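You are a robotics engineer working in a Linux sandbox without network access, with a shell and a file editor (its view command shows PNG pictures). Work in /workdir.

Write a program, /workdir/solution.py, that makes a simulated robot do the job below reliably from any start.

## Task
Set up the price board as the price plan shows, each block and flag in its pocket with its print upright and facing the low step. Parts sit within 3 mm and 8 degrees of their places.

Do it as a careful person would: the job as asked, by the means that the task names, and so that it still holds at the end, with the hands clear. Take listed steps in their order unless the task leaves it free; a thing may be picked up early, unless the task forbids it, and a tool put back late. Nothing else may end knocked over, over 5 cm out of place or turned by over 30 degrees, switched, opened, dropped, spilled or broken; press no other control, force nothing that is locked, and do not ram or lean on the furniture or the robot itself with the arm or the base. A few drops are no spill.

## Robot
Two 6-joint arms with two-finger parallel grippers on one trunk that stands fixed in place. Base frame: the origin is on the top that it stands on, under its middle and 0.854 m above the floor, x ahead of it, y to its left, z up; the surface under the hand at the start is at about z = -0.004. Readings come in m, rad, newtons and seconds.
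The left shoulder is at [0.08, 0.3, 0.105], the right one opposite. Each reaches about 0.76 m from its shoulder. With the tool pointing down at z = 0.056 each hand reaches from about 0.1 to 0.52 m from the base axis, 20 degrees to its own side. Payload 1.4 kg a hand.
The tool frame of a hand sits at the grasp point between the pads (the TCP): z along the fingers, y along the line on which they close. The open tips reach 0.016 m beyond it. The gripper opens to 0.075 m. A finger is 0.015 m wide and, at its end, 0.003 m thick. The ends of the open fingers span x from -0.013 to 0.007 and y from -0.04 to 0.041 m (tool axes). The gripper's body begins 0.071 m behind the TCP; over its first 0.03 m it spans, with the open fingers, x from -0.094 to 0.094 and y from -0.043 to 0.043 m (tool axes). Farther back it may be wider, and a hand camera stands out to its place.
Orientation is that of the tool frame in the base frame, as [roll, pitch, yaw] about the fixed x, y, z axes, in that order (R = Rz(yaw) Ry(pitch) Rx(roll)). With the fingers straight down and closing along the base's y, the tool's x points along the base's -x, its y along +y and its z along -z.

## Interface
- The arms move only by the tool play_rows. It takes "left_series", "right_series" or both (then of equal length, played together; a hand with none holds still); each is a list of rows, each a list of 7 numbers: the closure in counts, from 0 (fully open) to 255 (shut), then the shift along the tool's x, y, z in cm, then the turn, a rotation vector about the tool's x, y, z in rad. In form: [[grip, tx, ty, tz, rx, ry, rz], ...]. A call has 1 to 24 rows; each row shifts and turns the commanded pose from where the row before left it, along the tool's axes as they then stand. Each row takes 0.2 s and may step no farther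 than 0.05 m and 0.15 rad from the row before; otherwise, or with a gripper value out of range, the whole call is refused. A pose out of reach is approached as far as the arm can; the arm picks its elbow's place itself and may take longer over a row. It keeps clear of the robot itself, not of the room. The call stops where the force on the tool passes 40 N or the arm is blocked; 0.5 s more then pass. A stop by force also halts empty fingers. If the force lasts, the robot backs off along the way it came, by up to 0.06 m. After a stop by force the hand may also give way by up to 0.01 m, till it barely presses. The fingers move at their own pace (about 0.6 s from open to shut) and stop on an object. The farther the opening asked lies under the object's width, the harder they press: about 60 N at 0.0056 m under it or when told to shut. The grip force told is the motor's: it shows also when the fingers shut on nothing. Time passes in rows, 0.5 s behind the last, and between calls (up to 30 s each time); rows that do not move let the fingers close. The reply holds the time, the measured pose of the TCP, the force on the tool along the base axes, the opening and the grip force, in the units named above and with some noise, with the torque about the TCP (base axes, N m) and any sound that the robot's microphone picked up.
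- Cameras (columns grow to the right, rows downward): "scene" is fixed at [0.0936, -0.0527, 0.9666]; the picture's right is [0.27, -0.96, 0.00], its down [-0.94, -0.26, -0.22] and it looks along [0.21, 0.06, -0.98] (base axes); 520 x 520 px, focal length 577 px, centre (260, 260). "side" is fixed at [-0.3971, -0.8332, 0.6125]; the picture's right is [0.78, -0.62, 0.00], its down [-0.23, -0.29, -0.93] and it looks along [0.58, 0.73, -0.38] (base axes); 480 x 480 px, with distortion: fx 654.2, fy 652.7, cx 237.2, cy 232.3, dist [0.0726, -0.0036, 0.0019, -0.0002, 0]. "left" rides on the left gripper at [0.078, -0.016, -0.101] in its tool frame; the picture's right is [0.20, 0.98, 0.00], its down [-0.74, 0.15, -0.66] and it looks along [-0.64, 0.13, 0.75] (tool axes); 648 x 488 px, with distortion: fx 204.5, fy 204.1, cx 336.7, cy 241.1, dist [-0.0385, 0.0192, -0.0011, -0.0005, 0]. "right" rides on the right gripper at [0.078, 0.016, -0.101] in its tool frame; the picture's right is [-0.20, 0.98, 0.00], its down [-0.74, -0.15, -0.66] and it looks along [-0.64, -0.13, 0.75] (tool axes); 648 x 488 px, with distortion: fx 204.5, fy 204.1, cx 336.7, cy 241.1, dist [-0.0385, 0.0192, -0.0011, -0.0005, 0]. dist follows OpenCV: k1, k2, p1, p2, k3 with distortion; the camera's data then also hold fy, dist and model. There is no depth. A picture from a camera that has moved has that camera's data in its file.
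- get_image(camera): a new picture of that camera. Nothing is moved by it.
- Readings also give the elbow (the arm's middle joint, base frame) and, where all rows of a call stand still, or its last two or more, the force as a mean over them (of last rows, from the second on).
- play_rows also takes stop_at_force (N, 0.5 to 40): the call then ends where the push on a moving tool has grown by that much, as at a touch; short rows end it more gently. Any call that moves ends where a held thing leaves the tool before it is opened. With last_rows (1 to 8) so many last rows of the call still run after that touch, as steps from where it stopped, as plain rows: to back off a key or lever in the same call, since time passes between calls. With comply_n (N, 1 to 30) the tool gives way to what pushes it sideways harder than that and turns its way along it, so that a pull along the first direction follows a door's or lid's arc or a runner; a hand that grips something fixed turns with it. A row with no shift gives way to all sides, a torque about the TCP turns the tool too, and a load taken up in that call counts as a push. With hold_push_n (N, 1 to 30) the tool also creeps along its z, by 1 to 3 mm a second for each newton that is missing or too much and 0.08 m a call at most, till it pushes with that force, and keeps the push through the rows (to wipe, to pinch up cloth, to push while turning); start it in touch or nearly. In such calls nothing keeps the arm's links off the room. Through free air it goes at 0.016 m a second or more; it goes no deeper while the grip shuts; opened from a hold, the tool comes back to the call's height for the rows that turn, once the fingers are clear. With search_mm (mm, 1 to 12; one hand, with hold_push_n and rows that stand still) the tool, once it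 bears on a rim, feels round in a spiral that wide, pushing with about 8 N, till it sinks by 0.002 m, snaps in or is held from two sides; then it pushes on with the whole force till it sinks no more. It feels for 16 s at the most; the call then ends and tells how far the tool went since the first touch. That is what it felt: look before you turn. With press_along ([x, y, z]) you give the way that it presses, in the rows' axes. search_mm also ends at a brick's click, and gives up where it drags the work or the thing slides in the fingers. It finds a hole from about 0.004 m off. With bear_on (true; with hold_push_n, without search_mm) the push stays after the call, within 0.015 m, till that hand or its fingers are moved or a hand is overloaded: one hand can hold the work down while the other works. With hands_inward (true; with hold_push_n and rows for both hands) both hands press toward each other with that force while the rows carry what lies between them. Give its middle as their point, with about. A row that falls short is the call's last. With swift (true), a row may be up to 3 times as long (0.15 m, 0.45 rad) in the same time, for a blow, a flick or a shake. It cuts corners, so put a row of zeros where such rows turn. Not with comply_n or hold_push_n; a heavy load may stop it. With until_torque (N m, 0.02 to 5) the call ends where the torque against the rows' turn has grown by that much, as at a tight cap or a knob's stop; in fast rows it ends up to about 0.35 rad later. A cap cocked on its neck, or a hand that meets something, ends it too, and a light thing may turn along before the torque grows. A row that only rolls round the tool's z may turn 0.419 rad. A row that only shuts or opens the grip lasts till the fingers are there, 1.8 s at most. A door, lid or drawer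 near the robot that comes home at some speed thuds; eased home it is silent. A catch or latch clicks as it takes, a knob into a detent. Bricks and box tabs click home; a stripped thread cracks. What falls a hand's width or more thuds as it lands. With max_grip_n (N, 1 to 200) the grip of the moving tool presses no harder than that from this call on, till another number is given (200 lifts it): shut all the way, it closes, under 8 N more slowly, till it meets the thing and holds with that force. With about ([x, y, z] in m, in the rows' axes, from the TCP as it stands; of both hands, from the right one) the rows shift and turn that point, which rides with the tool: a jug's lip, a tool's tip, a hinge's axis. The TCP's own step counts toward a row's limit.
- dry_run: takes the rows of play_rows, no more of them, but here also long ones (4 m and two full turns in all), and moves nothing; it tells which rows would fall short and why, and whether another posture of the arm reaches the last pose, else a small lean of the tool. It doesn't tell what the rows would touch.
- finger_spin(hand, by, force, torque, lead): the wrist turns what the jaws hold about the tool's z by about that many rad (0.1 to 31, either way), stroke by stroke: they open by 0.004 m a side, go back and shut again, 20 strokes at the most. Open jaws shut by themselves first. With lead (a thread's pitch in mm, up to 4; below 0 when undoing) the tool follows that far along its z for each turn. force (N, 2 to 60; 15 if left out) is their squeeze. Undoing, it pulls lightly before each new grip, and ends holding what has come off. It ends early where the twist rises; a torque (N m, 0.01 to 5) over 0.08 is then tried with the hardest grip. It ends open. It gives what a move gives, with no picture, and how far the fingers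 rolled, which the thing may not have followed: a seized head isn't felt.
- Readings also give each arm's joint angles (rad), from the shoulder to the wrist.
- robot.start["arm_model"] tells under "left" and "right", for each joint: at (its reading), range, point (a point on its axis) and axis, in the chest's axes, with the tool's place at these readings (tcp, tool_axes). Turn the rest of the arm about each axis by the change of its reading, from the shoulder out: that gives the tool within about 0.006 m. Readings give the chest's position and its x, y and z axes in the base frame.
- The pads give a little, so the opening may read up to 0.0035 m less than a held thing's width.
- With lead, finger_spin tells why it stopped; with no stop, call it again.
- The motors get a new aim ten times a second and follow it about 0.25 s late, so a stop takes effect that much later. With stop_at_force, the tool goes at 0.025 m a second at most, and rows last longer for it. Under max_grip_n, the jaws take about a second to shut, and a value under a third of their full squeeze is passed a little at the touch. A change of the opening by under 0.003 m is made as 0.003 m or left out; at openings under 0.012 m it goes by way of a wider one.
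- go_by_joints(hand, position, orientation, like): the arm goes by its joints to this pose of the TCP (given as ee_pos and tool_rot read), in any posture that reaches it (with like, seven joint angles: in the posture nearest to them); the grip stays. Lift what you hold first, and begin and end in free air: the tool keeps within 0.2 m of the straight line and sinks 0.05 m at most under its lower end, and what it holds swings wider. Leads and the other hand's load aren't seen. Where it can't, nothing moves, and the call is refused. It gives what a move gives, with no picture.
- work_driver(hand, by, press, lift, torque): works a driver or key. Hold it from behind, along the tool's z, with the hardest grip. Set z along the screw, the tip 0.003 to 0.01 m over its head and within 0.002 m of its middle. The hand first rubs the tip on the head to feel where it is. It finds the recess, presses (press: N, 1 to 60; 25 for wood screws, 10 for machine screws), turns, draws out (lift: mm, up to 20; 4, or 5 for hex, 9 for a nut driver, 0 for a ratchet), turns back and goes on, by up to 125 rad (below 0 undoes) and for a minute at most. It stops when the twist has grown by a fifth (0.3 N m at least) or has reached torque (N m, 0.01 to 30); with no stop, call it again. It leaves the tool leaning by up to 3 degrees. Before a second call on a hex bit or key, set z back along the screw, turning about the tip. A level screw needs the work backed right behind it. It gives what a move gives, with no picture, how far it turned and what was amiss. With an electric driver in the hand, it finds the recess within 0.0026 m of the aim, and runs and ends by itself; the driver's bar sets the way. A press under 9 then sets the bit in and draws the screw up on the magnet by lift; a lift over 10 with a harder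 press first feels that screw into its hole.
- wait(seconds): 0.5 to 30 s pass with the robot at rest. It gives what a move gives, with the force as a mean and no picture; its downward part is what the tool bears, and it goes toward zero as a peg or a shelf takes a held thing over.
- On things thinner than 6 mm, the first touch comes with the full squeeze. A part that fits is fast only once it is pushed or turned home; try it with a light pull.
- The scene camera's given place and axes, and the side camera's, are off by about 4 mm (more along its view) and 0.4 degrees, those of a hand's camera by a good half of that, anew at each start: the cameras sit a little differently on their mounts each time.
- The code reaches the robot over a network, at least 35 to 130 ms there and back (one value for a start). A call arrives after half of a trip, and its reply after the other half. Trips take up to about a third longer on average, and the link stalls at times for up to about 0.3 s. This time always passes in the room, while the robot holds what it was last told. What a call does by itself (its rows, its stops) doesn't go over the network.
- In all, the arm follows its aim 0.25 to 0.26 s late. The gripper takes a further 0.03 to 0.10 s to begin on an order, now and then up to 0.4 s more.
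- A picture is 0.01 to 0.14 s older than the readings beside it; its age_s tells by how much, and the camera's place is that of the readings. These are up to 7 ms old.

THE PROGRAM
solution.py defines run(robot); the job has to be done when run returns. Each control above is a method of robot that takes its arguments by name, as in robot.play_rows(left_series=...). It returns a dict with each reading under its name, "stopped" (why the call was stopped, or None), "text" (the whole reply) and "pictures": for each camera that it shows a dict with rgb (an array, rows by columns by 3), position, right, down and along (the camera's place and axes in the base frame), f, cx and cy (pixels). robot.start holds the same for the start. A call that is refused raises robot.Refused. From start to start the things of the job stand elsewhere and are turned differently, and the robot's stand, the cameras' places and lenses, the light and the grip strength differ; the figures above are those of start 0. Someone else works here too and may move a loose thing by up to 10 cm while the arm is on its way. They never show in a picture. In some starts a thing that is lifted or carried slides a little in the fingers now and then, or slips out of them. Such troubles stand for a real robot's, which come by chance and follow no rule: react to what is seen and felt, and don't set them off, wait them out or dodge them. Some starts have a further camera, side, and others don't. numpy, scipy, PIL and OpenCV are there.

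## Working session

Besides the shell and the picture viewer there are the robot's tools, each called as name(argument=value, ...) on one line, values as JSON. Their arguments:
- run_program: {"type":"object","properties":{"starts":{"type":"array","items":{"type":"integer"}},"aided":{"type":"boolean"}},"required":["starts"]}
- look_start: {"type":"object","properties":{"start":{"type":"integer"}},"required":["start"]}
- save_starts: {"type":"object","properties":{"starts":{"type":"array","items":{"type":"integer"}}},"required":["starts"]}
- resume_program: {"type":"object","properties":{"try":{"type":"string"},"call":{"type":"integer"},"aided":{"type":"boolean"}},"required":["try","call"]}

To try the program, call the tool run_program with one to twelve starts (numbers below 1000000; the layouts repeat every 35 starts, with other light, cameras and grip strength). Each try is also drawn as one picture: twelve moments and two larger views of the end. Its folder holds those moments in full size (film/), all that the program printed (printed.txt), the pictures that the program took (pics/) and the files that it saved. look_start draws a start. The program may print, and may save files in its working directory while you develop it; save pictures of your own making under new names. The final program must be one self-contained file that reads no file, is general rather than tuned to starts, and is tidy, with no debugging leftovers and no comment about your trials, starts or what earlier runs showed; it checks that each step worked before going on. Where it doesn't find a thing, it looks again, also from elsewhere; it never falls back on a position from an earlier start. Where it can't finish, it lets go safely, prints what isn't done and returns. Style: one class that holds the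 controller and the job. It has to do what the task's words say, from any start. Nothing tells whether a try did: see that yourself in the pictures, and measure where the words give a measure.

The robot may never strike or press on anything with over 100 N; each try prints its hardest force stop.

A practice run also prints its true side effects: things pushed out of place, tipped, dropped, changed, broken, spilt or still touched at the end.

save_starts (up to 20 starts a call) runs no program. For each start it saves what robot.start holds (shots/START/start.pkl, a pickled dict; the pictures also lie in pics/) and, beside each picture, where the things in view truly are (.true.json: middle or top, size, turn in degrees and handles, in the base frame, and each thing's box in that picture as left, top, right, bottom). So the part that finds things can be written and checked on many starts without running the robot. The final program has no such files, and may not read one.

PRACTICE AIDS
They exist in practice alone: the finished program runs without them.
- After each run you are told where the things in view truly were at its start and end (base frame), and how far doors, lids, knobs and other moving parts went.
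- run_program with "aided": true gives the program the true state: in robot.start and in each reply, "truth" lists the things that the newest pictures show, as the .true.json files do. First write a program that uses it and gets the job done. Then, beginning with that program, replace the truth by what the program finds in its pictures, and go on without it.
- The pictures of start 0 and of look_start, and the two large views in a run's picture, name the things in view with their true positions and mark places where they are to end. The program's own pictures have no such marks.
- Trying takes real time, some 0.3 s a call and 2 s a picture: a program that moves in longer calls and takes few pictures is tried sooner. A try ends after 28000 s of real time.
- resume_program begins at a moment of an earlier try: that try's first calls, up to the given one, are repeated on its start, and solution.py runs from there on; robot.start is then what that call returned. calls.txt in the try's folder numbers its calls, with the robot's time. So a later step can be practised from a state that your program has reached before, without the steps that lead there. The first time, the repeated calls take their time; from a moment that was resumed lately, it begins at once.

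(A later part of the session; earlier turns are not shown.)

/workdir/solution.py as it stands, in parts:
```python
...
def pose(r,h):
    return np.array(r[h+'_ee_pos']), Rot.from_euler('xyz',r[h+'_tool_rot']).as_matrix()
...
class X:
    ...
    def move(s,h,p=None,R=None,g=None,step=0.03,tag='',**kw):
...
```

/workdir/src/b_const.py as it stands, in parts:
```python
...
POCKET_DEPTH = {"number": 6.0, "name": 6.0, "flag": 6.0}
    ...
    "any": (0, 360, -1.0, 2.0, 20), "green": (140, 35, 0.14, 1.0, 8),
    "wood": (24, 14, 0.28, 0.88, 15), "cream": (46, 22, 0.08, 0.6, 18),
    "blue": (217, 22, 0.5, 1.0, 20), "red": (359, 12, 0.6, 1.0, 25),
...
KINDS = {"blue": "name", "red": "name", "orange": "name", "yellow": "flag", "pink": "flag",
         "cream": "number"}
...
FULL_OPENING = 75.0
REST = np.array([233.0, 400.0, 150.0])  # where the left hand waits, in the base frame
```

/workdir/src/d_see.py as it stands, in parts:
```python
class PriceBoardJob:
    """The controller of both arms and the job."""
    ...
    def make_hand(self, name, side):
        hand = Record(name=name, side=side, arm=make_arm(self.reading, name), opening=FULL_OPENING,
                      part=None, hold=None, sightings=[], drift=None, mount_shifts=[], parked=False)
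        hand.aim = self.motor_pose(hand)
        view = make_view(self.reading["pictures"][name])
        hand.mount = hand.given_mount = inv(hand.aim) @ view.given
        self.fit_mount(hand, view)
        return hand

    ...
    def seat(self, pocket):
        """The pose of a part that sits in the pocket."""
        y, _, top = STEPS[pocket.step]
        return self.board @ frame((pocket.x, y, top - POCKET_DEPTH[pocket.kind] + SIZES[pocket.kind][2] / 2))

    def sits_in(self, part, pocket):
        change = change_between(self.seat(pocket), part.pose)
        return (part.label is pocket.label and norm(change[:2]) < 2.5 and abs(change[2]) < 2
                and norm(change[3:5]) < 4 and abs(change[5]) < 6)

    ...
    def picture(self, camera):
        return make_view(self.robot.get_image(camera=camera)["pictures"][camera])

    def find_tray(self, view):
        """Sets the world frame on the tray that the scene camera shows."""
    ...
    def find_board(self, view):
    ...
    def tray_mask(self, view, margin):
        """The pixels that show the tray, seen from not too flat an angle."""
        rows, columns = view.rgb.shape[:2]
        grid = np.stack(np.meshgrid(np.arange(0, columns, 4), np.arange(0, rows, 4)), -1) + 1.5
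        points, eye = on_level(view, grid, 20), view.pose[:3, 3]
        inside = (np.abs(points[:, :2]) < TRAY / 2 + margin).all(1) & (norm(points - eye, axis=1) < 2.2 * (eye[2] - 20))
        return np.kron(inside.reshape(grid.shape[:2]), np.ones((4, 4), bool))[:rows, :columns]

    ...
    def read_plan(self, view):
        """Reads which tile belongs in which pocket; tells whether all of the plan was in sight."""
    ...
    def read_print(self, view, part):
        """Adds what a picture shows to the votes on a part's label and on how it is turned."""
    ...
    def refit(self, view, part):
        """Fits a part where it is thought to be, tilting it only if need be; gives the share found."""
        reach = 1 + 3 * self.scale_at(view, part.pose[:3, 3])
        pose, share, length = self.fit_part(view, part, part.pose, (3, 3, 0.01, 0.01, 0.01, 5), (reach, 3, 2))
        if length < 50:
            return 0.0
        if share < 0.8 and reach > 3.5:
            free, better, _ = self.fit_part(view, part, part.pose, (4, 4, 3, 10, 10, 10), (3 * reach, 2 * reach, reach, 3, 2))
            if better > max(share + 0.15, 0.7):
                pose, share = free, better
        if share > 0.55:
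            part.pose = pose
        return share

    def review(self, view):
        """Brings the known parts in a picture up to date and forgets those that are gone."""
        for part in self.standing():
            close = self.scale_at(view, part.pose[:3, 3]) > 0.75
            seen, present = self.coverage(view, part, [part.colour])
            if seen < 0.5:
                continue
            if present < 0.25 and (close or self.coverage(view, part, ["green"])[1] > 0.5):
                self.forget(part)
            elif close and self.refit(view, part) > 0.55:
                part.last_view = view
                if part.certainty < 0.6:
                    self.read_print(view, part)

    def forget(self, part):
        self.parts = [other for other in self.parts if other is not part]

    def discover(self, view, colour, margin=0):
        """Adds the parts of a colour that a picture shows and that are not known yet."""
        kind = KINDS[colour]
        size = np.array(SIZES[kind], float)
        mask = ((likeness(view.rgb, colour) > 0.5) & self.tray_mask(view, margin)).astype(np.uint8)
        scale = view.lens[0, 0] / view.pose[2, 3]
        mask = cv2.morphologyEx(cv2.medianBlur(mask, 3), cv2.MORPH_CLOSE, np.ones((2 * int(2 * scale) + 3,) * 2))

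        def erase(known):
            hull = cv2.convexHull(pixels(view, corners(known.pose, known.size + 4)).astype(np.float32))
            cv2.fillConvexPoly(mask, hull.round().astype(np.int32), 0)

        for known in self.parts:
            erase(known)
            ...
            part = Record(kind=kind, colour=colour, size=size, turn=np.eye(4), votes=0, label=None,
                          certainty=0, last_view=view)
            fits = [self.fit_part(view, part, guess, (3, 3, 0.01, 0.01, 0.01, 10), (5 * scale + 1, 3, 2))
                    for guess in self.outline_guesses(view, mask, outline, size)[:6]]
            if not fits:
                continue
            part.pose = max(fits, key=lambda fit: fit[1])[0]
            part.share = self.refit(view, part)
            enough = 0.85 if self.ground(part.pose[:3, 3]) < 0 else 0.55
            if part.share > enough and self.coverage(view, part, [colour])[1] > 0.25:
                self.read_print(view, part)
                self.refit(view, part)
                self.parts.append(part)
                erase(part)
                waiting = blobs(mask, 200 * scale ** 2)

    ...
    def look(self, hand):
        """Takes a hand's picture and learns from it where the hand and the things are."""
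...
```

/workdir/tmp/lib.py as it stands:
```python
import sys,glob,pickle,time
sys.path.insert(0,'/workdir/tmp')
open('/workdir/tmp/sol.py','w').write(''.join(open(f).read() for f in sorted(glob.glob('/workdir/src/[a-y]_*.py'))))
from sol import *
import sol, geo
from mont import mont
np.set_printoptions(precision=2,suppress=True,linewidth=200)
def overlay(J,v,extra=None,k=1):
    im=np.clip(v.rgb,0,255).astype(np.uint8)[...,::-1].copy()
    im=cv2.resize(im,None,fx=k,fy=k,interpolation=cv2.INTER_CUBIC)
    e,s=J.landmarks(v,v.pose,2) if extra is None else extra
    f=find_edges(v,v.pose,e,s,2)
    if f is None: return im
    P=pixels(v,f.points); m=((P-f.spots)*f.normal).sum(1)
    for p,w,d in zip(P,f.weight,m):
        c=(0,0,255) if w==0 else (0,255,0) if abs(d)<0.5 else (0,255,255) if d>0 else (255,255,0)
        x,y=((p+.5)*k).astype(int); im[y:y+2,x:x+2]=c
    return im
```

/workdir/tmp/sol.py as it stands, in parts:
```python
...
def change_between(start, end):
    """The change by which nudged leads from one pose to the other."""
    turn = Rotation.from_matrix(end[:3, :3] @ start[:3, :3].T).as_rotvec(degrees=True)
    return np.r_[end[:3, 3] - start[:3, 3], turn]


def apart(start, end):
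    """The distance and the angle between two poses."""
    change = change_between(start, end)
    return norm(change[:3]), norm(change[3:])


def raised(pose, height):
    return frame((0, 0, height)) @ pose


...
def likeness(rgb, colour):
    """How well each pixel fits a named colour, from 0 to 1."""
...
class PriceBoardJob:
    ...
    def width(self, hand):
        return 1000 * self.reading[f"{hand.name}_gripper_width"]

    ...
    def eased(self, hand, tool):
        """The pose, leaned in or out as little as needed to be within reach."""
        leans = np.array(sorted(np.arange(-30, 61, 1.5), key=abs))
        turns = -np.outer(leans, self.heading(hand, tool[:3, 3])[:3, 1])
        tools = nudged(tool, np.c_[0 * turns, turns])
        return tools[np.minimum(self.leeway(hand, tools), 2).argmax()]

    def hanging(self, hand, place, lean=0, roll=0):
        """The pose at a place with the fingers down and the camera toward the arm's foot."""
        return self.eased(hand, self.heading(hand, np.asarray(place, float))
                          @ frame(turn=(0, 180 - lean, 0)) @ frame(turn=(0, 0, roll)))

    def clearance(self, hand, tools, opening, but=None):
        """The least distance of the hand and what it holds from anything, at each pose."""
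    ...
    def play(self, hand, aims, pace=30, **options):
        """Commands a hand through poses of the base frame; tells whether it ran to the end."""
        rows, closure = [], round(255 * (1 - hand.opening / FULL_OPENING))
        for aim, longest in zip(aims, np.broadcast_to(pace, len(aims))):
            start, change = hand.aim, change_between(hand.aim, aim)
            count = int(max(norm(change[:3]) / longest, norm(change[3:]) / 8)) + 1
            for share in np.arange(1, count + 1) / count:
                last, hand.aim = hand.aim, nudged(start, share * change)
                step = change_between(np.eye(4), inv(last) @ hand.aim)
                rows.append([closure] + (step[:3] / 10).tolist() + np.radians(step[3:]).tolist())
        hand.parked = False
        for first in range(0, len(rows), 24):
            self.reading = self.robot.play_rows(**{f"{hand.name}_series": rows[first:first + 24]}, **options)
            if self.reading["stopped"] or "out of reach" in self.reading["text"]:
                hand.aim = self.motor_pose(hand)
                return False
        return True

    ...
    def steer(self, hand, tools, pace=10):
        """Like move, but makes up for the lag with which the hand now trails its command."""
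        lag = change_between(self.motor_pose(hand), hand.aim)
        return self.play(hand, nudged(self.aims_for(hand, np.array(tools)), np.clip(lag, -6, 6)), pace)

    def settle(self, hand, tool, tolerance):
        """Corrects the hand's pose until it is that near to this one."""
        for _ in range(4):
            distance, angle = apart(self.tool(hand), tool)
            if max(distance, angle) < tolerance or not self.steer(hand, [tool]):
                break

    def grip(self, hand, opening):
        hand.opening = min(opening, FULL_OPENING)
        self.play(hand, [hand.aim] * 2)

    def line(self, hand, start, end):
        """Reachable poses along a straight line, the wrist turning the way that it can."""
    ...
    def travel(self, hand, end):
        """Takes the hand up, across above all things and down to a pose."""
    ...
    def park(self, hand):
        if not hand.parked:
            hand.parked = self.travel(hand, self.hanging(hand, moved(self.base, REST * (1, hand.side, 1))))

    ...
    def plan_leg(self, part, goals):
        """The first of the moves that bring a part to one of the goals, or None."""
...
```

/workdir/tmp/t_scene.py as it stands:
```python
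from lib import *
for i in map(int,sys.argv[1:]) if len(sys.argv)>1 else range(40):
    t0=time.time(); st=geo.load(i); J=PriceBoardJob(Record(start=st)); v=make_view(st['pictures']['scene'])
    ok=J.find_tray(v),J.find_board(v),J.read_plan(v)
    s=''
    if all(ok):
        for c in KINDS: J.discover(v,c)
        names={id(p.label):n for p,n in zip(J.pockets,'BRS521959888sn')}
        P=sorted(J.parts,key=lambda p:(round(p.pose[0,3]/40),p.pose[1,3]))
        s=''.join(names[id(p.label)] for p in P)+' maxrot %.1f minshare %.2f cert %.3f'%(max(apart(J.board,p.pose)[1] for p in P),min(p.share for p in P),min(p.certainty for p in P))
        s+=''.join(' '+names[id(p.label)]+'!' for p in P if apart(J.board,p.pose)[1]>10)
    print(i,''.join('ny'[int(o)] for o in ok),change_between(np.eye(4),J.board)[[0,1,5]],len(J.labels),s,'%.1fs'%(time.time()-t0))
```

View /workdir/tmp/m0.png

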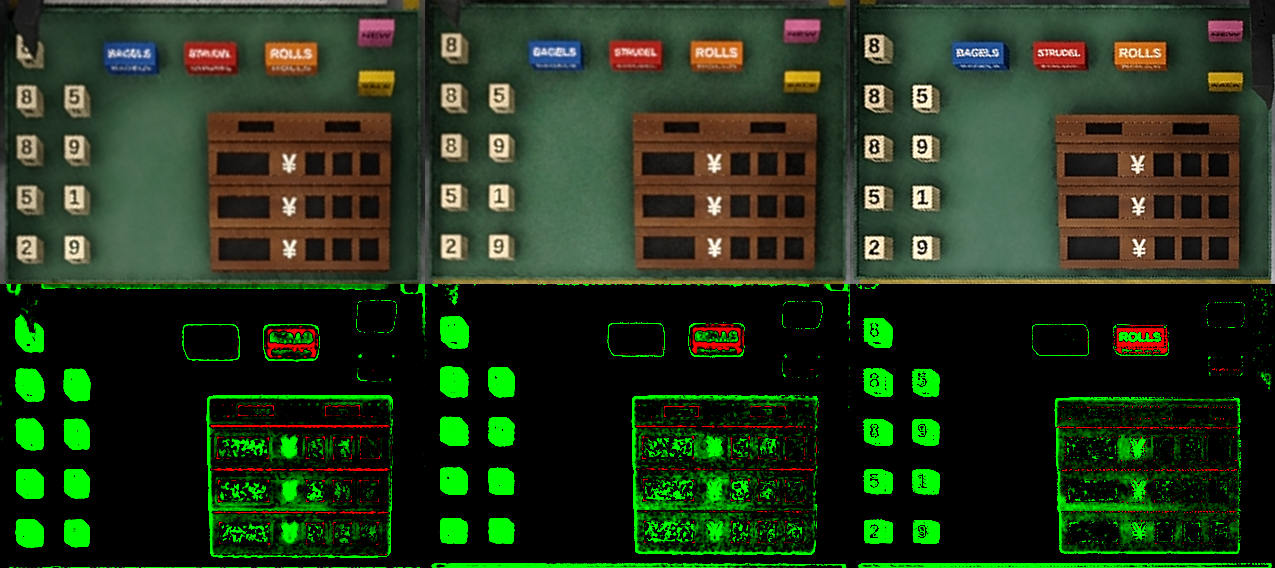

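```bash
cd /workdir && python3 - <<'EOF'
s=open('src/b_const.py').read()
s=s.replace('"cream": (46, 22, 0.08, 0.6, 18)','"cream": (48, 19, 0.08, 0.6, 22)')
open('src/b_const.py','w').write(s)
s=open('src/d_see.py').read()
s=s.replace("""        mask = ((likeness(view.rgb, colour) > 0.5) & self.tray_mask(view, margin)).astype(np.uint8)
""","""        mask = np.uint8((likeness(view.rgb, colour) > 0.5) & (view.rgb.max(2) > 40) & self.tray_mask(view, margin))
""")
s=s.replace("< 0 else 0.55","< 0 else 0.65").replace("[colour])[1] > 0.25:","[colour])[1] > 0.45:")
s=s.replace("""            elif close and self.refit(view, part) > 0.55:
                part.last_view = view
                if part.certainty < 0.6:
                    self.read_print(view, part)
""","""            elif close:
                share = self.refit(view, part)
                if share < 0.3 and seen > 0.9:
                    self.forget(part)
                elif share > 0.55 and part.certainty < 0.6:
                    self.read_print(view, part)
""")
s=s.replace("""        if share > 0.55:
            part.pose = pose
""","""        if share > 0.55:
            part.pose, part.last_view = pose, view
""")
open('src/d_see.py','w').write(s)
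EOF
cat > src/g_handle.py <<'EOF'

    # ---- Handling parts ----

    def holding(self, hand):
        """Tells whether the part is still in the fingers, and forgets it if it is not."""
        if hand.part and self.width(hand) < 6:
            self.forget(hand.part)
            hand.part = None
        return hand.part is not None

    def roomy_opening(self, hand, tool, width, part):
        """The opening that leaves the fingers the most room around a part."""
        tools = np.array([raised(tool, height) for height in (0, 12, 24)])
        return width + max((8, 12, 16, 22), key=lambda extra: (
            extra / 6 + min(extra / 2, self.clearance(hand, tools, width + extra, part).min())))

    def pick(self, leg):
        """Takes the part up if it still is as the leg was planned; tells whether it is held."""
        hand, part, planned, label = leg.hand, leg.part, leg.part.pose, leg.part.label
        hand.opening = min(self.roomy_opening(hand, planned @ leg.grasp, leg.width, part), FULL_OPENING)
        if not self.travel(hand, raised(planned @ leg.grasp, 32)):
            return False
        view = self.look(hand)
        if part.last_view is not view:
            self.forget(part)
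            return False
        if part.label is not label or np.any(np.greater(apart(planned, part.pose), (6, 8))):
            return False
        goal = part.pose @ leg.grasp
        self.move(hand, [self.eased(hand, raised(goal, 26)), raised(goal, 14), raised(goal, 2)], 10)
        if apart(self.tool(hand), goal)[0] < 8:
            self.settle(hand, goal, 1.5)
            self.grip(hand, 0)
            if -4.5 < self.width(hand) - leg.width < 2:
                hand.part, hand.hold = part, inv(leg.grasp)
                hand.hold[[0, 2], 3] = (inv(self.tool(hand)) @ part.pose)[[0, 2], 3]
                return True
            self.grip(hand, leg.width + 10)
        self.withdraw(hand)
        return False

    def withdraw(self, hand):
        """Lifts the open hand off a part and looks at it."""
        tool = self.tool(hand)
        self.move(hand, [self.eased(hand, raised(tool, height)) for height in (14, 26, 40)], 15)
        return self.look(hand)

    def bring(self, hand, pose):
        """Carries the held part to a pose in free air; tells whether it got there."""
        tool = self.tool(hand)
        self.move(hand, [self.eased(hand, raised(tool, 14))], 8)
        arrived = self.holding(hand) and self.travel(hand, pose @ inv(hand.hold))
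        if self.holding(hand):
            self.look(hand)
        return self.holding(hand) and arrived

    def release(self, hand):
        part = hand.part
        part.pose = self.tool(hand) @ hand.hold
        self.grip(hand, self.width(hand) + 9)
        hand.part = None
        return part

    def set_down(self, hand, pose):
        if self.bring(hand, raised(pose, 12)):
            self.move(hand, [raised(pose, 3) @ inv(hand.hold)], 8)
            self.steer(hand, [raised(pose, -1) @ inv(hand.hold)], 3)
            if self.holding(hand):
                self.release(hand).pose = pose
            self.withdraw(hand)

    def insert(self, hand, pocket):
        depth = POCKET_DEPTH[pocket.kind]
        if not self.bring(hand, raised(self.seat(pocket), depth + 10)):
            return
        for _ in range(5):
            self.settle(hand, raised(self.seat(pocket), depth + 2) @ inv(hand.hold), 0.6)
            self.look(hand)
            self.settle(hand, raised(self.seat(pocket), depth + 1) @ inv(hand.hold), 0.5)
            self.steer(hand, [raised(self.seat(pocket), -2) @ inv(hand.hold)], 3)
            self.look(hand)
            miss = change_between(self.seat(pocket), hand.part.pose)
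            print("miss", miss.round(1))
            if miss[2] < 3:
                break
            self.steer(hand, [raised(self.tool(hand), 8)], 5)
        self.release(hand).pose = self.seat(pocket)
        self.withdraw(hand)
EOF
cat > src/h_job.py <<'EOF'

    # ---- The job ----

    def survey(self, view, margin=0):
        """Adds the parts that are still missing if the picture shows them."""
        for colour in KINDS:
            if (sum(part.colour == colour for part in self.parts)
                    < sum(pocket.label.colour == colour for pocket in self.pockets)):
                self.discover(view, colour, margin)

    def scene_view(self):
        view = self.picture("scene")
        view.pose = self.scene_camera
        return view

    def clear_view(self):
        """Lifts both hands and draws them back to where they hide nothing."""
        for hand in self.hands:
            lifted = raised(hand.aim, 30)
            rest = self.hanging(hand, REST * (1, hand.side, 1))
            hand.parked = self.play(hand, self.line(hand, hand.aim, lifted) + self.line(hand, lifted, rest))

    def make_way(self, hand):
        for other in self.hands:
            if other is not hand:
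                self.park(other)

    def look_from(self, hand, place, lean=0, roll=0):
        self.make_way(hand)
        hand.opening = FULL_OPENING
        self.travel(hand, self.hanging(hand, place, lean, roll))
        return self.look(hand)

    def prepare(self):
        self.clear_view()
        view = self.picture("scene")
        if not (self.find_tray(view) and self.find_board(view)):
            return False
        if not self.read_plan(view):
            return False
        self.survey(view)
        for hand in self.hands:
            self.survey(self.look_from(hand, (-130 * hand.side, 30, 125)))
        return True
EOF
cat > src/z_dev.py <<'EOF'


import pickle, time, traceback
LOG = []
NOTES = open("notes.txt", "w")
np.set_printoptions(precision=1, suppress=True, linewidth=200)
def note(*a):
    print(len(LOG), *a, file=NOTES, flush=True)
class Tap:
    def __init__(s, robot):
        s.r, s.start, s.Refused = robot, robot.start, robot.Refused
    def __getattr__(s, name):
        def call(**kw):
            out = getattr(s.r, name)(**kw)
            LOG.append((name, kw, out))
            if out.get("stopped") or "out of reach" in out["text"] or any("sound" in k or "heard" in k for k in out):
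                note("REPLY", out.get("stopped"), [(k, v) for k, v in out.items() if "reach" in k or "sound" in k or "heard" in k])
            return out
        return call
def wrap(name, show):
    old = getattr(PriceBoardJob, name)
    def new(self, *a, **k):
        pre = show(self, None, True, *a, **k)
        out = old(self, *a, **k)
        show(self, out, pre if pre is not None else False, *a, **k)
        return out
    setattr(PriceBoardJob, name, new)
def pname(J, p):
    return dict((id(k.label), n) for k, n in zip(J.pockets, "BRS521959888sn")).get(id(p.label), "?")
def s_look(J, v, pre, hand):
    if pre is True: return (J.tool(hand), hand.hold, J.board)
    note("look", hand.name[0], v.tool[:3, 3].round(), int(v.placed), "%.2f" % v.share, v.count, "inn", change_between(pre[0], v.tool),
         *(("hold %.2f" % v.hold_share, change_between(pre[1], hand.hold)) if hand.part else ()), "brd", change_between(pre[2], J.board)[[0, 1, 5]])
wrap("look", s_look)
wrap("forget", lambda J, o, pre, p: note("forget", pname(J, p), p.pose[:3, 3]) if pre is True else None)
def s_pick(J, o, pre, leg):
    if pre is True:
        g = leg.grasp
        note("PICK", pname(J, leg.part), leg.part.pose[:3, 3], "cert %.2f" % leg.part.certainty, leg.hand.name, "uvw"[np.abs(g[:3, 1]).argmax()], round(np.degrees(np.arccos(-g[2, 2]))), "to", leg.end[:3, 3], "t=%.0f" % J.reading["time_s"])
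    else:
        note("picked", o, "w %.1f" % J.width(leg.hand), leg.hand.hold[:3, 3] if o else "")
wrap("pick", s_pick)
def run(robot):
    tap = Tap(robot)
    t0 = time.time()
    try:
        main(tap)
    except Exception:
        traceback.print_exc(file=NOTES); print(traceback.format_exc()[-600:])
    note("END real %.0f cpu %.0f" % (time.time() - t0, time.process_time()))
    for _, _, out in LOG:
        for p in out.get("pictures", {}).values():
            p["rgb"] = cv2.imencode(".png", p["rgb"])[1]
    pickle.dump((robot.start, LOG), open("log.pkl", "wb"))
EOF
mkdir -p exp; cat > exp/e1.py <<'EOF'
def main(robot):
    J = PriceBoardJob(robot)
    J.prepare()
    note("parts", "".join(pname(J, p) for p in J.parts))
    for pk in J.pockets:
        for _ in range(4):
            ps = [p for p in J.parts if p.label is pk.label and not any(J.sits_in(p, q) for q in J.pockets)]
            if not ps: break
            leg = J.plan_leg(ps[-1], [J.seat(pk)])
            if not leg: break
            J.make_way(leg.hand)
            if J.pick(leg):
                if leg.last:
                    J.insert(leg.hand, pk)
                    note("seated", J.sits_in(leg.part, pk), change_between(J.seat(pk), leg.part.pose))
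                    break
                J.set_down(leg.hand, leg.end)
    for h in J.hands: J.park(h)
    J.scene_view()
EOF
cat > build.sh <<'EOF'
#!/bin/bash
# usage: build.sh [exp file]  -> dev build ; no arg -> final build
cd /workdir
if [ -n "$1" ]; then cat src/[a-x]_*.py src/z_dev.py $1 | sed 's/print("miss"/note("miss"/' > solution.py; else cat src/[a-y]_*.py > solution.py; fi
python3 -m py_compile solution.py && wc -l solution.py
EOF
chmod +x build.sh; ./build.sh exp/e1.py; cd tmp; python3 t_scene.py | grep -v "10 258889195BSRsn maxrot .\.. "| cut -c1-130; df -h /workdir | tail -1
```

```text
1269 solution.py
2 yyy [104.79 -67.94  -0.04] 10 258889195BSsn maxrot 90.0 minshare 0.86 cert 0.000 8! 1.7s
3 yyy [105.25 -66.34  -0.09] 10 258889195BSsn maxrot 0.8 minshare 0.87 cert 0.033 1.7s
4 yyn [104.94 -64.91   0.12] 0  0.3s
7 yyy [106.76 -66.62  -0.07] 10 258889195BSRs maxrot 2.2 minshare 0.68 cert 0.032 1.8s
8 yyn [106.1  -65.76  -0.19] 0  0.3s
9 yyy [105.69 -67.82  -0.06] 10 258889195BSsn maxrot 1.8 minshare 0.88 cert 0.050 2.2s
15 yyy [104.71 -66.2   -0.1 ] 10 258889195BSsn maxrot 0.9 minshare 0.91 cert 0.034 1.9s
16 yyy [107.03 -66.26   0.  ] 10 258889195BSRs maxrot 2.0 minshare 0.77 cert 0.038 1.9s
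20 yyy [106.43 -66.46  -0.01] 10 258889195BSsn maxrot 2.5 minshare 0.82 cert 0.046 1.8s
25 yyy [104.85 -64.43  -0.16] 10 258889195BSsn maxrot 2.2 minshare 0.80 cert 0.037 1.9s
31 yyy [104.9  -66.41   0.02] 10 258889195BSsn maxrot 0.9 minshare 0.92 cert 0.016 2.0s
33 yyy [106.7  -65.73  -0.12] 10 258889195BSRs maxrot 1.1 minshare 0.72 cert 0.031 1.8s
/dev/vda        252G  2.4G   79G   3% /
```

run_program(starts=[0])

```text
start 0: the program ran to its end; ended at 373 s after 288 calls; force stops 0; side effects: none; picture: runs/006_start0/film.png
truly, at the start (base frame, m): strudel name block middle [0.439, -0.02, 0.02], turned -89.0 degrees; number block middle [0.266, 0.136, 0.02], turned -89.0 degrees; number block middle [0.325, 0.137, 0.02], turned -89.0 degrees; number block middle [0.441, 0.196, 0.02], turned -89.0 degrees; rolls name block middle [0.441, -0.115, 0.02], turned -89.0 degrees; number block middle [0.206, 0.19, 0.02], turned -89.0 degrees; number block middle [0.265, 0.192, 0.02], turned -89.0 degrees; number block middle [0.383, 0.195, 0.02], turned -89.0 degrees; bagels name block middle [0.436, 0.075, 0.02], turned -89.0 degrees; number block middle [0.384, 0.139, 0.02], turned -89.0 degrees; number block middle [0.207, 0.134, 0.02], turned -89.0 degrees; number block middle [0.324, 0.193, 0.02], turned -89.0 degrees; sale flag middle [0.411, -0.216, 0.026], turned -89.0 degrees; new flag middle [0.471, -0.214, 0.026], turned -89.0 degrees; shop scale tare button middle [0.342, 0.338, 0.06], slid to -0.0 (shut 0.0, open 0.002); shop scale middle [0.484, 0.401, 0.206], turned -89.0 degrees
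truly, at the end (base frame, m): strudel name block middle [0.212, -0.065, 0.03], turned -90.0 degrees; number block middle [0.266, 0.136, 0.02], turned -89.0 degrees; number block middle [0.325, 0.137, 0.02], turned -89.0 degrees; number block middle [0.441, 0.196, 0.02], turned -89.0 degrees; rolls name block middle [0.391, -0.113, 0.02], turned -90.0 degrees; number block middle [0.261, -0.147, 0.038], turned -89.0 degrees; number block middle [0.265, 0.192, 0.02], turned -89.0 degrees; number block middle [0.215, -0.212, 0.03], turned -88.0 degrees; bagels name block middle [0.308, -0.062, 0.046], turned -89.0 degrees; number block middle [0.262, -0.18, 0.038], turned -89.0 degrees; number block middle [0.215, -0.18, 0.03], turned -88.0 degrees; number block middle [0.264, -0.211, 0.038], turned -89.0 degrees; sale flag middle [0.348, -0.077, 0.056], turned -89.0 degrees; new flag middle [0.35, -0.178, 0.056], turned -89.0 degrees; shop scale tare button middle [0.342, 0.338, 0.06], slid to -0.0 (shut 0.0, open 0.002); rusk pouch middle [0.324, -0.453, 0.007], turned -86.0 degrees
truly, parts that move: shop scale tare button slides from 0 (shut) to 2 (open) mm: -0 at the start, -0 to -0 on the way, -0 at the end
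```

```bash
cd /workdir; cut -c1-170 runs/006_start0/notes.txt | head -120; tail -1 runs/006_start0/notes.txt
```

```text
5 look l [-130.   26.  123.] 1 0.75 533 inn [ 0.9 -4.9 -3.6  0.   1.3 -0. ] brd [-0.2 -0.1  0.2]
8 look r [136.  22. 122.] 1 0.90 444 inn [ 5.1 -7.3 -5.3 -0.3 -2.2 -2.8] brd [-0.  0. -0.]
8 parts BSRsn858829195
9 PICK B [-96.7  99.   13. ] cert 0.48 left v 10 to [ 38.8 -34.1  41. ] t=21
12 look l [-99.  99.  56.] 1 0.77 279 inn [ 0.5 -1.7 -1.3 -0.5  0.4 -0.1] brd [0. 0. 0.]
18 picked True w 25.2 [-1.   0.  14.3]
21 look l [ 38. -37.  65.] 1 0.72 442 inn [ 1.7 -1.5 -2.4  0.4  0.4 -0. ] hold 0.84 [ 0.6 -0.  -0.2  0.1 -0.9  0.1] brd [ 0.  -0.1 -0.1]
24 look l [ 37. -35.  63.] 1 0.71 447 inn [ 0.7 -1.   0.   0.2 -0.   0. ] hold 0.83 [ 0.2 -0.1 -0.7 -0.1 -0.4  0.1] brd [ 0. -0. -0.]
30 look l [ 37. -34.  53.] 1 0.77 390 inn [-0.   0.3  0.3 -0.1 -0.1 -0.1] hold 0.74 [-0.3  0.2  1.3  0.1  0.5  0.1] brd [ 0.  0. -0.]
30 miss [ 0.6  0.6 -2.9 -0.1  0.4 -0.2]
33 look l [ 36. -34.  97.] 1 0.73 546 inn [-0.1  0.5  0.6  0.1  0.   0.2] brd [0. 0. 0.]
33 seated True [-1.7  0.  -0.   0.   0.   0.4]
35 PICK R [95.  99.1 13. ] cert 0.62 right v 0 to [ 39.  -82.1  33. ] t=57
38 look r [ 95. 100.  60.] 0 0.43 367 inn [ 0.  0.  0.  0.  0. -0.] brd [0. 0. 0.]
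38 forget R [95.  99.1 13. ]
38 picked False w 48.1 
38 PICK S [-0.6 99.1 13. ] cert 0.95 right v 10 to [  39.  -130.1   25. ] t=64
40 look r [ 7. 94. 61.] 1 0.59 190 inn [ 4.1 -6.1  0.  -1.8 -1.9 -0.4] brd [0. 0. 0.]
42 picked True w 25.2 [-0.2 -0.  16.3]
45 look r [  45. -130.   56.] 1 0.75 322 inn [ 4.1  0.9 -2.1  0.5 -0.2 -0.2] hold 0.82 [-0.3 -0.4 -2.9 -0.1 -0.6 -0.3] brd [ 0.  0. -0.]
50 look r [  41. -130.   46.] 1 0.73 273 inn [ 0.3 -0.1 -0.2 -0.   0.   0.1] hold 0.91 [-0.1 -0.   0.1 -0.1 -0.1 -0.1] brd [ 0. -0. -0.]
56 look r [  40. -130.   40.] 1 0.74 259 inn [-0.4  0.   0.1  0.   0.   0. ] hold 0.84 [-0.4 -0.2  0.4  0.  -0.2 -0.1] brd [-0.  -0.  -0.1]
56 miss [-2.2  0.9  1.2  0.2  0.6  0.2]
59 look r [  40. -130.   76.] 1 0.71 348 inn [-0.4 -0.4 -0.1  0.  -0.1 -0.1] brd [-0.  0. -0.]
59 seated False [ 2.4 -0.7 -0.   0.  -0.  -1.7]
61 PICK 5 [-162.2   47.8   13. ] cert 0.64 left u 25 to [123. -34.  41.] t=93
63 look l [-163.   36.   61.] 1 0.77 203 inn [-1.9 -5.6 -0.8  0.7 -0.1 -0.1] brd [0. 0. 0.]
68 picked True w 21.0 [ 1.1 -0.  15.9]
71 look l [124. -41.  72.] 1 0.80 420 inn [ 0.9 -0.1 -2.8  0.8  0.5 -0.1] hold 1.00 [-0.3  0.2 -0.9  0.1  0.5  0. ] brd [ 0.  0. -0.]
75 look l [124. -41.  63.] 1 0.78 412 inn [ 0.6 -1.3  0.2 -0.  -0.1 -0.2] hold 1.00 [-0.1  0.   0.  -0.  -0.1  0. ] brd [ 0.  0. -0.]
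78 look l [123. -39.  55.] 1 0.76 398 inn [ 0.2 -0.4  0.  -0.   0.1 -0. ] hold 1.00 [-0.  -0.   0.1  0.   0.2 -0. ] brd [-0.  0.  0.]
78 miss [-0.   0.6 -0.3 -0.3 -0.1  0.2]
81 look l [122. -39.  93.] 1 0.80 454 inn [-0.8  1.4 -0.1  0.2  0.1  0.2] brd [-0.  0. -0.]
81 seated False [ 0.6 -3.4 -0.   0.   0.   1.6]
81 PICK 2 [-219.3 -130.4   13. ] cert 0.14 left v 15 to [122.9 -82.   33. ] t=116
83 look l [-227. -130.   59.] 1 0.80 329 inn [-3.1 -0.7 -2.3  0.4 -0.   0.1] brd [0. 0. 0.]
86 picked True w 25.0 [ 0.3  0.  15.4]
89 look l [119. -79.  60.] 1 0.53 346 inn [ 0.4  2.  -3.   0.2  0.2  0. ] hold 0.90 [-0.7 -0.1  0.4  0.   0.6  0. ] brd [-0.1  0.1  0.1]
93 look l [118. -82.  57.] 1 0.57 348 inn [-0.1 -0.4  1.   0.  -0.1  0.1] hold 0.80 [-0.4  0.1  1.1 -0.  -3.4  0.1] brd [-0.3  0.3  0.3]
99 look l [120. -82.  46.] 1 0.56 346 inn [ 0.4 -0.8  0.  -0.   0.   0.1] hold 0.84 [ 0.   0.   0.1 -0.   0.3  0.1] brd [ 0.1  0.  -0. ]
99 miss [ 1.9 -0.1 -3.2  0.   0.3 -0.1]
102 look l [119. -82.  84.] 1 0.57 443 inn [ 0.2 -1.1 -0.3 -0.1  0.1 -0. ] brd [ 0.1  0.  -0. ]
102 seated False [-2.6 -0.8 -0.   0.   0.   2. ]
104 PICK 1 [-162.1  -71.6   13. ] cert 0.37 right u 10 to [ 123.1 -129.4   25. ] t=150
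107 look r [-161.  -72.   61.] 0 0.44 450 inn [ 0. -0.  0.  0. -0. -0.] brd [0. 0. 0.]
107 forget 1 [-162.1  -71.6   13. ]
107 picked False w 44.1 
107 PICK 9 [-163.3 -130.4   13. ] cert 0.19 right v 10 to [154.5 -33.2  41. ] t=156
109 look r [-162. -125.   53.] 1 0.66 155 inn [-2.3  4.2 -3.8  1.  -0.4 -0.2] brd [0. 0. 0.]
111 picked True w 25.0 [-0.6 -0.  16.1]
114 look r [157. -34.  74.] 1 0.72 476 inn [-1.5 -2.3 -0.4 -1.2  0.3  0.2] hold 0.83 [ 0.2 -0.  -0.1 -0.   0.8  0. ] brd [ 0.1  0.1 -0.1]
119 look r [158. -33.  65.] 1 0.74 445 inn [ 0.6  0.  -0.8 -0.1  0.1 -0.1] hold 0.78 [-0.2 -0.   0.3 -0.   0.   0. ] brd [ 0. -0.  0.]
125 look r [157. -33.  59.] 1 0.69 429 inn [-0.4 -0.4  0.7  0.1 -0.1  0. ] hold 0.87 [ 0.3  0.1  0.8  0.  -2.1 -0. ] brd [ 0.  0. -0.]
125 miss [-0.8  0.4  1.5  0.3  2.   0.1]
128 look r [157. -33.  96.] 1 0.69 551 inn [ 0.3  0.1 -0.3 -0.   0.   0. ] brd [-0.  0. -0.]
128 seated True [ 1.2  0.1 -0.  -0.  -0.  -0.2]
128 PICK 5 [121.2 -34.   38. ] cert 0.64 right v 0 to [154.8 -81.2  33. ] t=180
130 look r [119. -33.  87.] 1 0.68 534 inn [-1.   0.9  0.7  0.4  0.1  0. ] brd [-0.   0.1  0. ]
133 picked True w 25.2 [-0.1 -0.  15. ]
136 look r [154. -79.  65.] 1 0.71 433 inn [-1.3  0.5 -0.4  0.2 -0.3 -0. ] hold 0.94 [ 0.7 -0.3 -0.  -0.  -0.4  0. ] brd [ 0.   0.1 -0. ]
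141 look r [154. -81.  55.] 1 0.72 412 inn [-0.1  0.   0.  -0.1  0.1  0.2] hold 0.98 [-0.1 -0.1  0.1 -0.  -0.   0. ] brd [ 0.   0.1 -0. ]
145 look r [154. -80.  50.] 1 0.70 403 inn [ 0.5  0.8  0.2 -0.   0.  -0.2] hold 0.99 [-1.2 -0.6  1.3 -0.  -0.9 -0.1] brd [0.  0.1 0. ]
145 miss [-1.2  2.1  0.9  0.4  1.4  0. ]
148 look r [155. -80.  86.] 1 0.69 542 inn [ 0.4  0.6 -0.2 -0.   0.2 -0.1] brd [ 0.1  0.1 -0. ]
148 seated True [ 1.2 -0.8 -0.   0.  -0.  -1.7]
148 PICK 9 [153.3 -31.   37. ] cert 0.78 right u 0 to [ 155.1 -128.8   25. ] t=200
150 look r [155. -31.  85.] 1 0.80 474 inn [ 2.3  0.2 -0.7  0.2 -0.4 -0. ] brd [-0.  0.  0.]
153 picked True w 21.0 [-0.5 -0.  15. ]
156 look r [ 157. -128.   57.] 1 0.79 321 inn [ 2.1  1.3  0.3  0.5 -0.3 -0. ] hold 0.99 [ 0.5 -0.3 -1.3 -0.   0.1 -0. ] brd [ 0. -0. -0.]
161 look r [ 154. -130.   46.] 1 0.80 300 inn [-0.4  0.2 -0.3  0.1 -0.1 -0.1] hold 1.00 [-0.2 -0.1  0.2  0.  -0.3  0. ] brd [-0. -0. -0.]
164 look r [ 154. -129.   42.] 1 0.80 290 inn [-0.2 -0.5  0.5 -0.1 -0.1  0.1] hold 1.00 [ 0.2  0.1 -0.2  0.   0.1  0. ] brd [-0. -0. -0.]
164 miss [-0.7 -0.1  3.1 -0.3 -0.   0.1]
170 look r [ 155. -129.   46.] 1 0.81 306 inn [-0.2 -0.1 -0.4  0.   0.   0.1] hold 1.00 [ 0.  -0.  -0.1  0.1 -0.   0. ] brd [-0. -0. -0.]
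175 look r [ 154. -128.   38.] 1 0.80 288 inn [ 0.1 -0.2 -0.   0.  -0.  -0. ] hold 1.00 [ 0.   0.  -0.   0.   0.1  0. ] brd [ 0. -0.  0.]
175 miss [-0.5  1.1 -0.4  0.   0.1 -0.2]
178 look r [ 154. -128.   75.] 1 0.74 415 inn [ 0.4  0.5 -0.   0.  -0.  -0.1] brd [ 0. -0. -0.]
178 seated True [-1.  -1.3 -0.   0.  -0.  -1.9]
179 PICK 8 [-219.3   47.9   13. ] cert 0.75 left v 0 to [ -70. -105.   13.] t=234
182 look l [-221.   48.   58.] 1 0.78 117 inn [-0.4 -0.5  0.1  0.3 -0.3  0.1] brd [0. 0. 0.]
185 picked True w 25.0 [ 0.1  0.  11.6]
188 look l [ -73. -103.   37.] 1 0.76 113 inn [-3.   2.4 -0.4  0.4 -0.2 -0.2] hold 0.97 [ 0.2 -0.   0.6  0.  -1.4 -0. ] brd [0. 0. 0.]
193 look l [ -69. -104.   61.] 1 0.71 176 inn [ 0.6 -0.3 -1.3 -0.  -0.1 -0.2] brd [0. 0. 0.]
195 PICK 8 [ -70.6 -104.    13. ] cert 0.75 right u 0 to [186.9 -32.8  41. ] t=261
197 look r [ -68. -101.   60.] 1 0.57 489 inn [ 1.9  2.6  1.3  1.  -0.6  0.2] brd [-0.1 -0.   0.1]
200 picked True w 21.0 [-0.9 -0.  14.4]
203 look r [185. -33.  73.] 1 0.76 386 inn [-1.3 -0.2  0.1 -0.2 -0.1  0.1] hold 1.00 [ 0.3 -0.3 -0.4  0.1 -0.2 -0. ] brd [ 0.  0. -0.]
208 look r [186. -33.  62.] 1 0.81 368 inn [ 0.7  0.4 -0.2  0.1  0.1 -0.1] hold 1.00 [-0.1 -0.   0.   0.1 -0.   0. ] brd [ 0. -0. -0.]
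210 look r [186. -33.  56.] 1 0.79 359 inn [-0.9 -0.6  0.3 -0.1  0.1  0.1] hold 1.00 [ 0.1  0.1 -0.1  0.   0.2  0. ] brd [ 0.  0. -0.]
210 miss [-0.2  0.7  0.9  0.1  0.2  0.1]
213 look r [187. -33.  93.] 1 0.78 508 inn [ 0.4  0.5 -0.4  0.1 -0.  -0.1] brd [ 0.  0. -0.]
213 seated True [-0.9 -1.1 -0.   0.  -0.  -2. ]
213 PICK 8 [-219.3  -10.8   13. ] cert 0.67 right v 30 to [186.9 -80.8  33. ] t=283
215 look r [-209.  -11.   52.] 1 0.69 151 inn [ 1.1 -0.8 -3.9 -0.7 -1.4 -0.3] brd [0. 0. 0.]
218 picked True w 25.0 [-0.2 -0.  16. ]
221 look r [194. -83.  61.] 1 0.56 460 inn [-2.4 -2.3 -2.2 -0.7  0.6  0.2] hold 0.84 [ 0.5  0.1  0.2 -0.  -0.2 -0. ] brd [ 0.4  0.5 -0.3]
226 look r [196. -80.  55.] 1 0.60 451 inn [ 0.8  0.3 -0.3 -0.1  0.  -0.1] hold 0.92 [ 0.5  0.1 -1.8  0.  -2.6  0. ] brd [-0.1  0.1  0.1]
229 look r [193. -80.  47.] 1 0.60 412 inn [ 0.3  0.5  0.3  0.  -0.  -0.1] hold 0.95 [ 0.7  0.3  1.6  0.   1.7 -0. ] brd [-0.2  0.   0.2]
229 miss [ 0.1 -0.3 -1.1  0.2 -1.6 -0.3]
232 look r [193. -81.  83.] 1 0.64 547 inn [-0.4 -0.4 -0.2 -0.1 -0.1  0.3] brd [-0.6 -0.1  0. ]
232 seated False [ 3.  -0.2 -0.   0.  -0.  -1.8]
232 PICK 8 [188.7 -34.   41. ] cert 0.75 right u 0 to [ 186.5 -128.2   25. ] t=307
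234 look r [187. -35.  88.] 1 0.73 466 inn [-0.9  0.3  0.4 -0.1 -0.2  0.1] brd [ 0.  0. -0.]
237 picked True w 21.0 [ 0.3 -0.  13.8]
240 look r [ 187. -127.   56.] 1 0.72 348 inn [-0.2  0.3 -0.2 -0.1  0.  -0.1] hold 0.99 [-0.6 -0.2  1.4  0.1 -0.9 -0. ] brd [ 0. -0. -0.]
244 look r [ 186. -128.   48.] 1 0.75 336 inn [-0.7 -0.1  0.3  0.1  0.   0.2] hold 0.99 [-0.4 -0.1  0.6  0.1  0.  -0. ] brd [ 0. -0.  0.]
246 look r [ 186. -128.   41.] 1 0.73 324 inn [ 0.  -0.3  0.1 -0.2 -0.1  0.1] hold 0.99 [-0.   0.   0.1  0.   0.2 -0. ] brd [ 0. -0.  0.]
246 miss [-0.3  0.9 -0.2 -0.3 -0.2 -0.1]
249 look r [ 187. -127.   78.] 1 0.72 448 inn [-0.1  0.6 -0.3 -0.1  0.1  0.1] brd [ 0.  0. -0.]
249 seated True [-1.  -1.2 -0.   0.  -0.  -1.1]
249 PICK s [194.2  68.2  19. ] cert 0.72 right v 5 to [54.3  7.5 55. ] t=326
251 look r [193.  68.  68.] 1 0.68 390 inn [-3.1  0.  -1.7 -0.8  0.1  0.3] brd [ 0.  0. -0.]
255 picked True w 11.1 [ 0.2  0.  17.7]
258 look r [55.  9. 88.] 1 0.65 342 inn [-1.8  0.9 -0.6 -0.6 -0.3  0.2] hold 0.92 [-0.2 -0.3  0.4  0.  -0.5 -0.1] brd [-0.  0.  0.]
262 look r [56.  7. 81.] 1 0.70 359 inn [-0.  -0.1 -0.2  0.1  0.2  0. ] hold 0.92 [-0.6 -0.2  1.   0.   0.1 -0.1] brd [-0.  0. -0.]
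264 look r [56.  7. 75.] 1 0.73 338 inn [ 0.7  0.7 -0.1 -0.2  0.3 -0.2] hold 0.85 [-0.4 -0.1  0.5  0.  -0.3 -0. ] brd [-0.  -0.  -0.1]
264 miss [-1.3  0.5  0.1  0.1  0.7  0. ]
267 look r [ 55.   9. 113.] 1 0.74 432 inn [ 0.4  0.9 -0.4 -0.3 -0.  -0. ] brd [-0.  -0.1 -0. ]
267 seated False [ 0.3 -0.2 -5.8 -0.4 -1.4 -0.3]
267 PICK n [194.  128.2  19. ] cert 0.81 right v 0 to [154.4   7.6  55. ] t=347
269 look r [192. 128.  68.] 1 0.70 319 inn [-0.7 -0.8 -0.1  0.   0.2 -0.1] brd [-0.  0. -0.]
288 END real 486 cpu 23
```

View /workdir/runs/006_start0/film.png

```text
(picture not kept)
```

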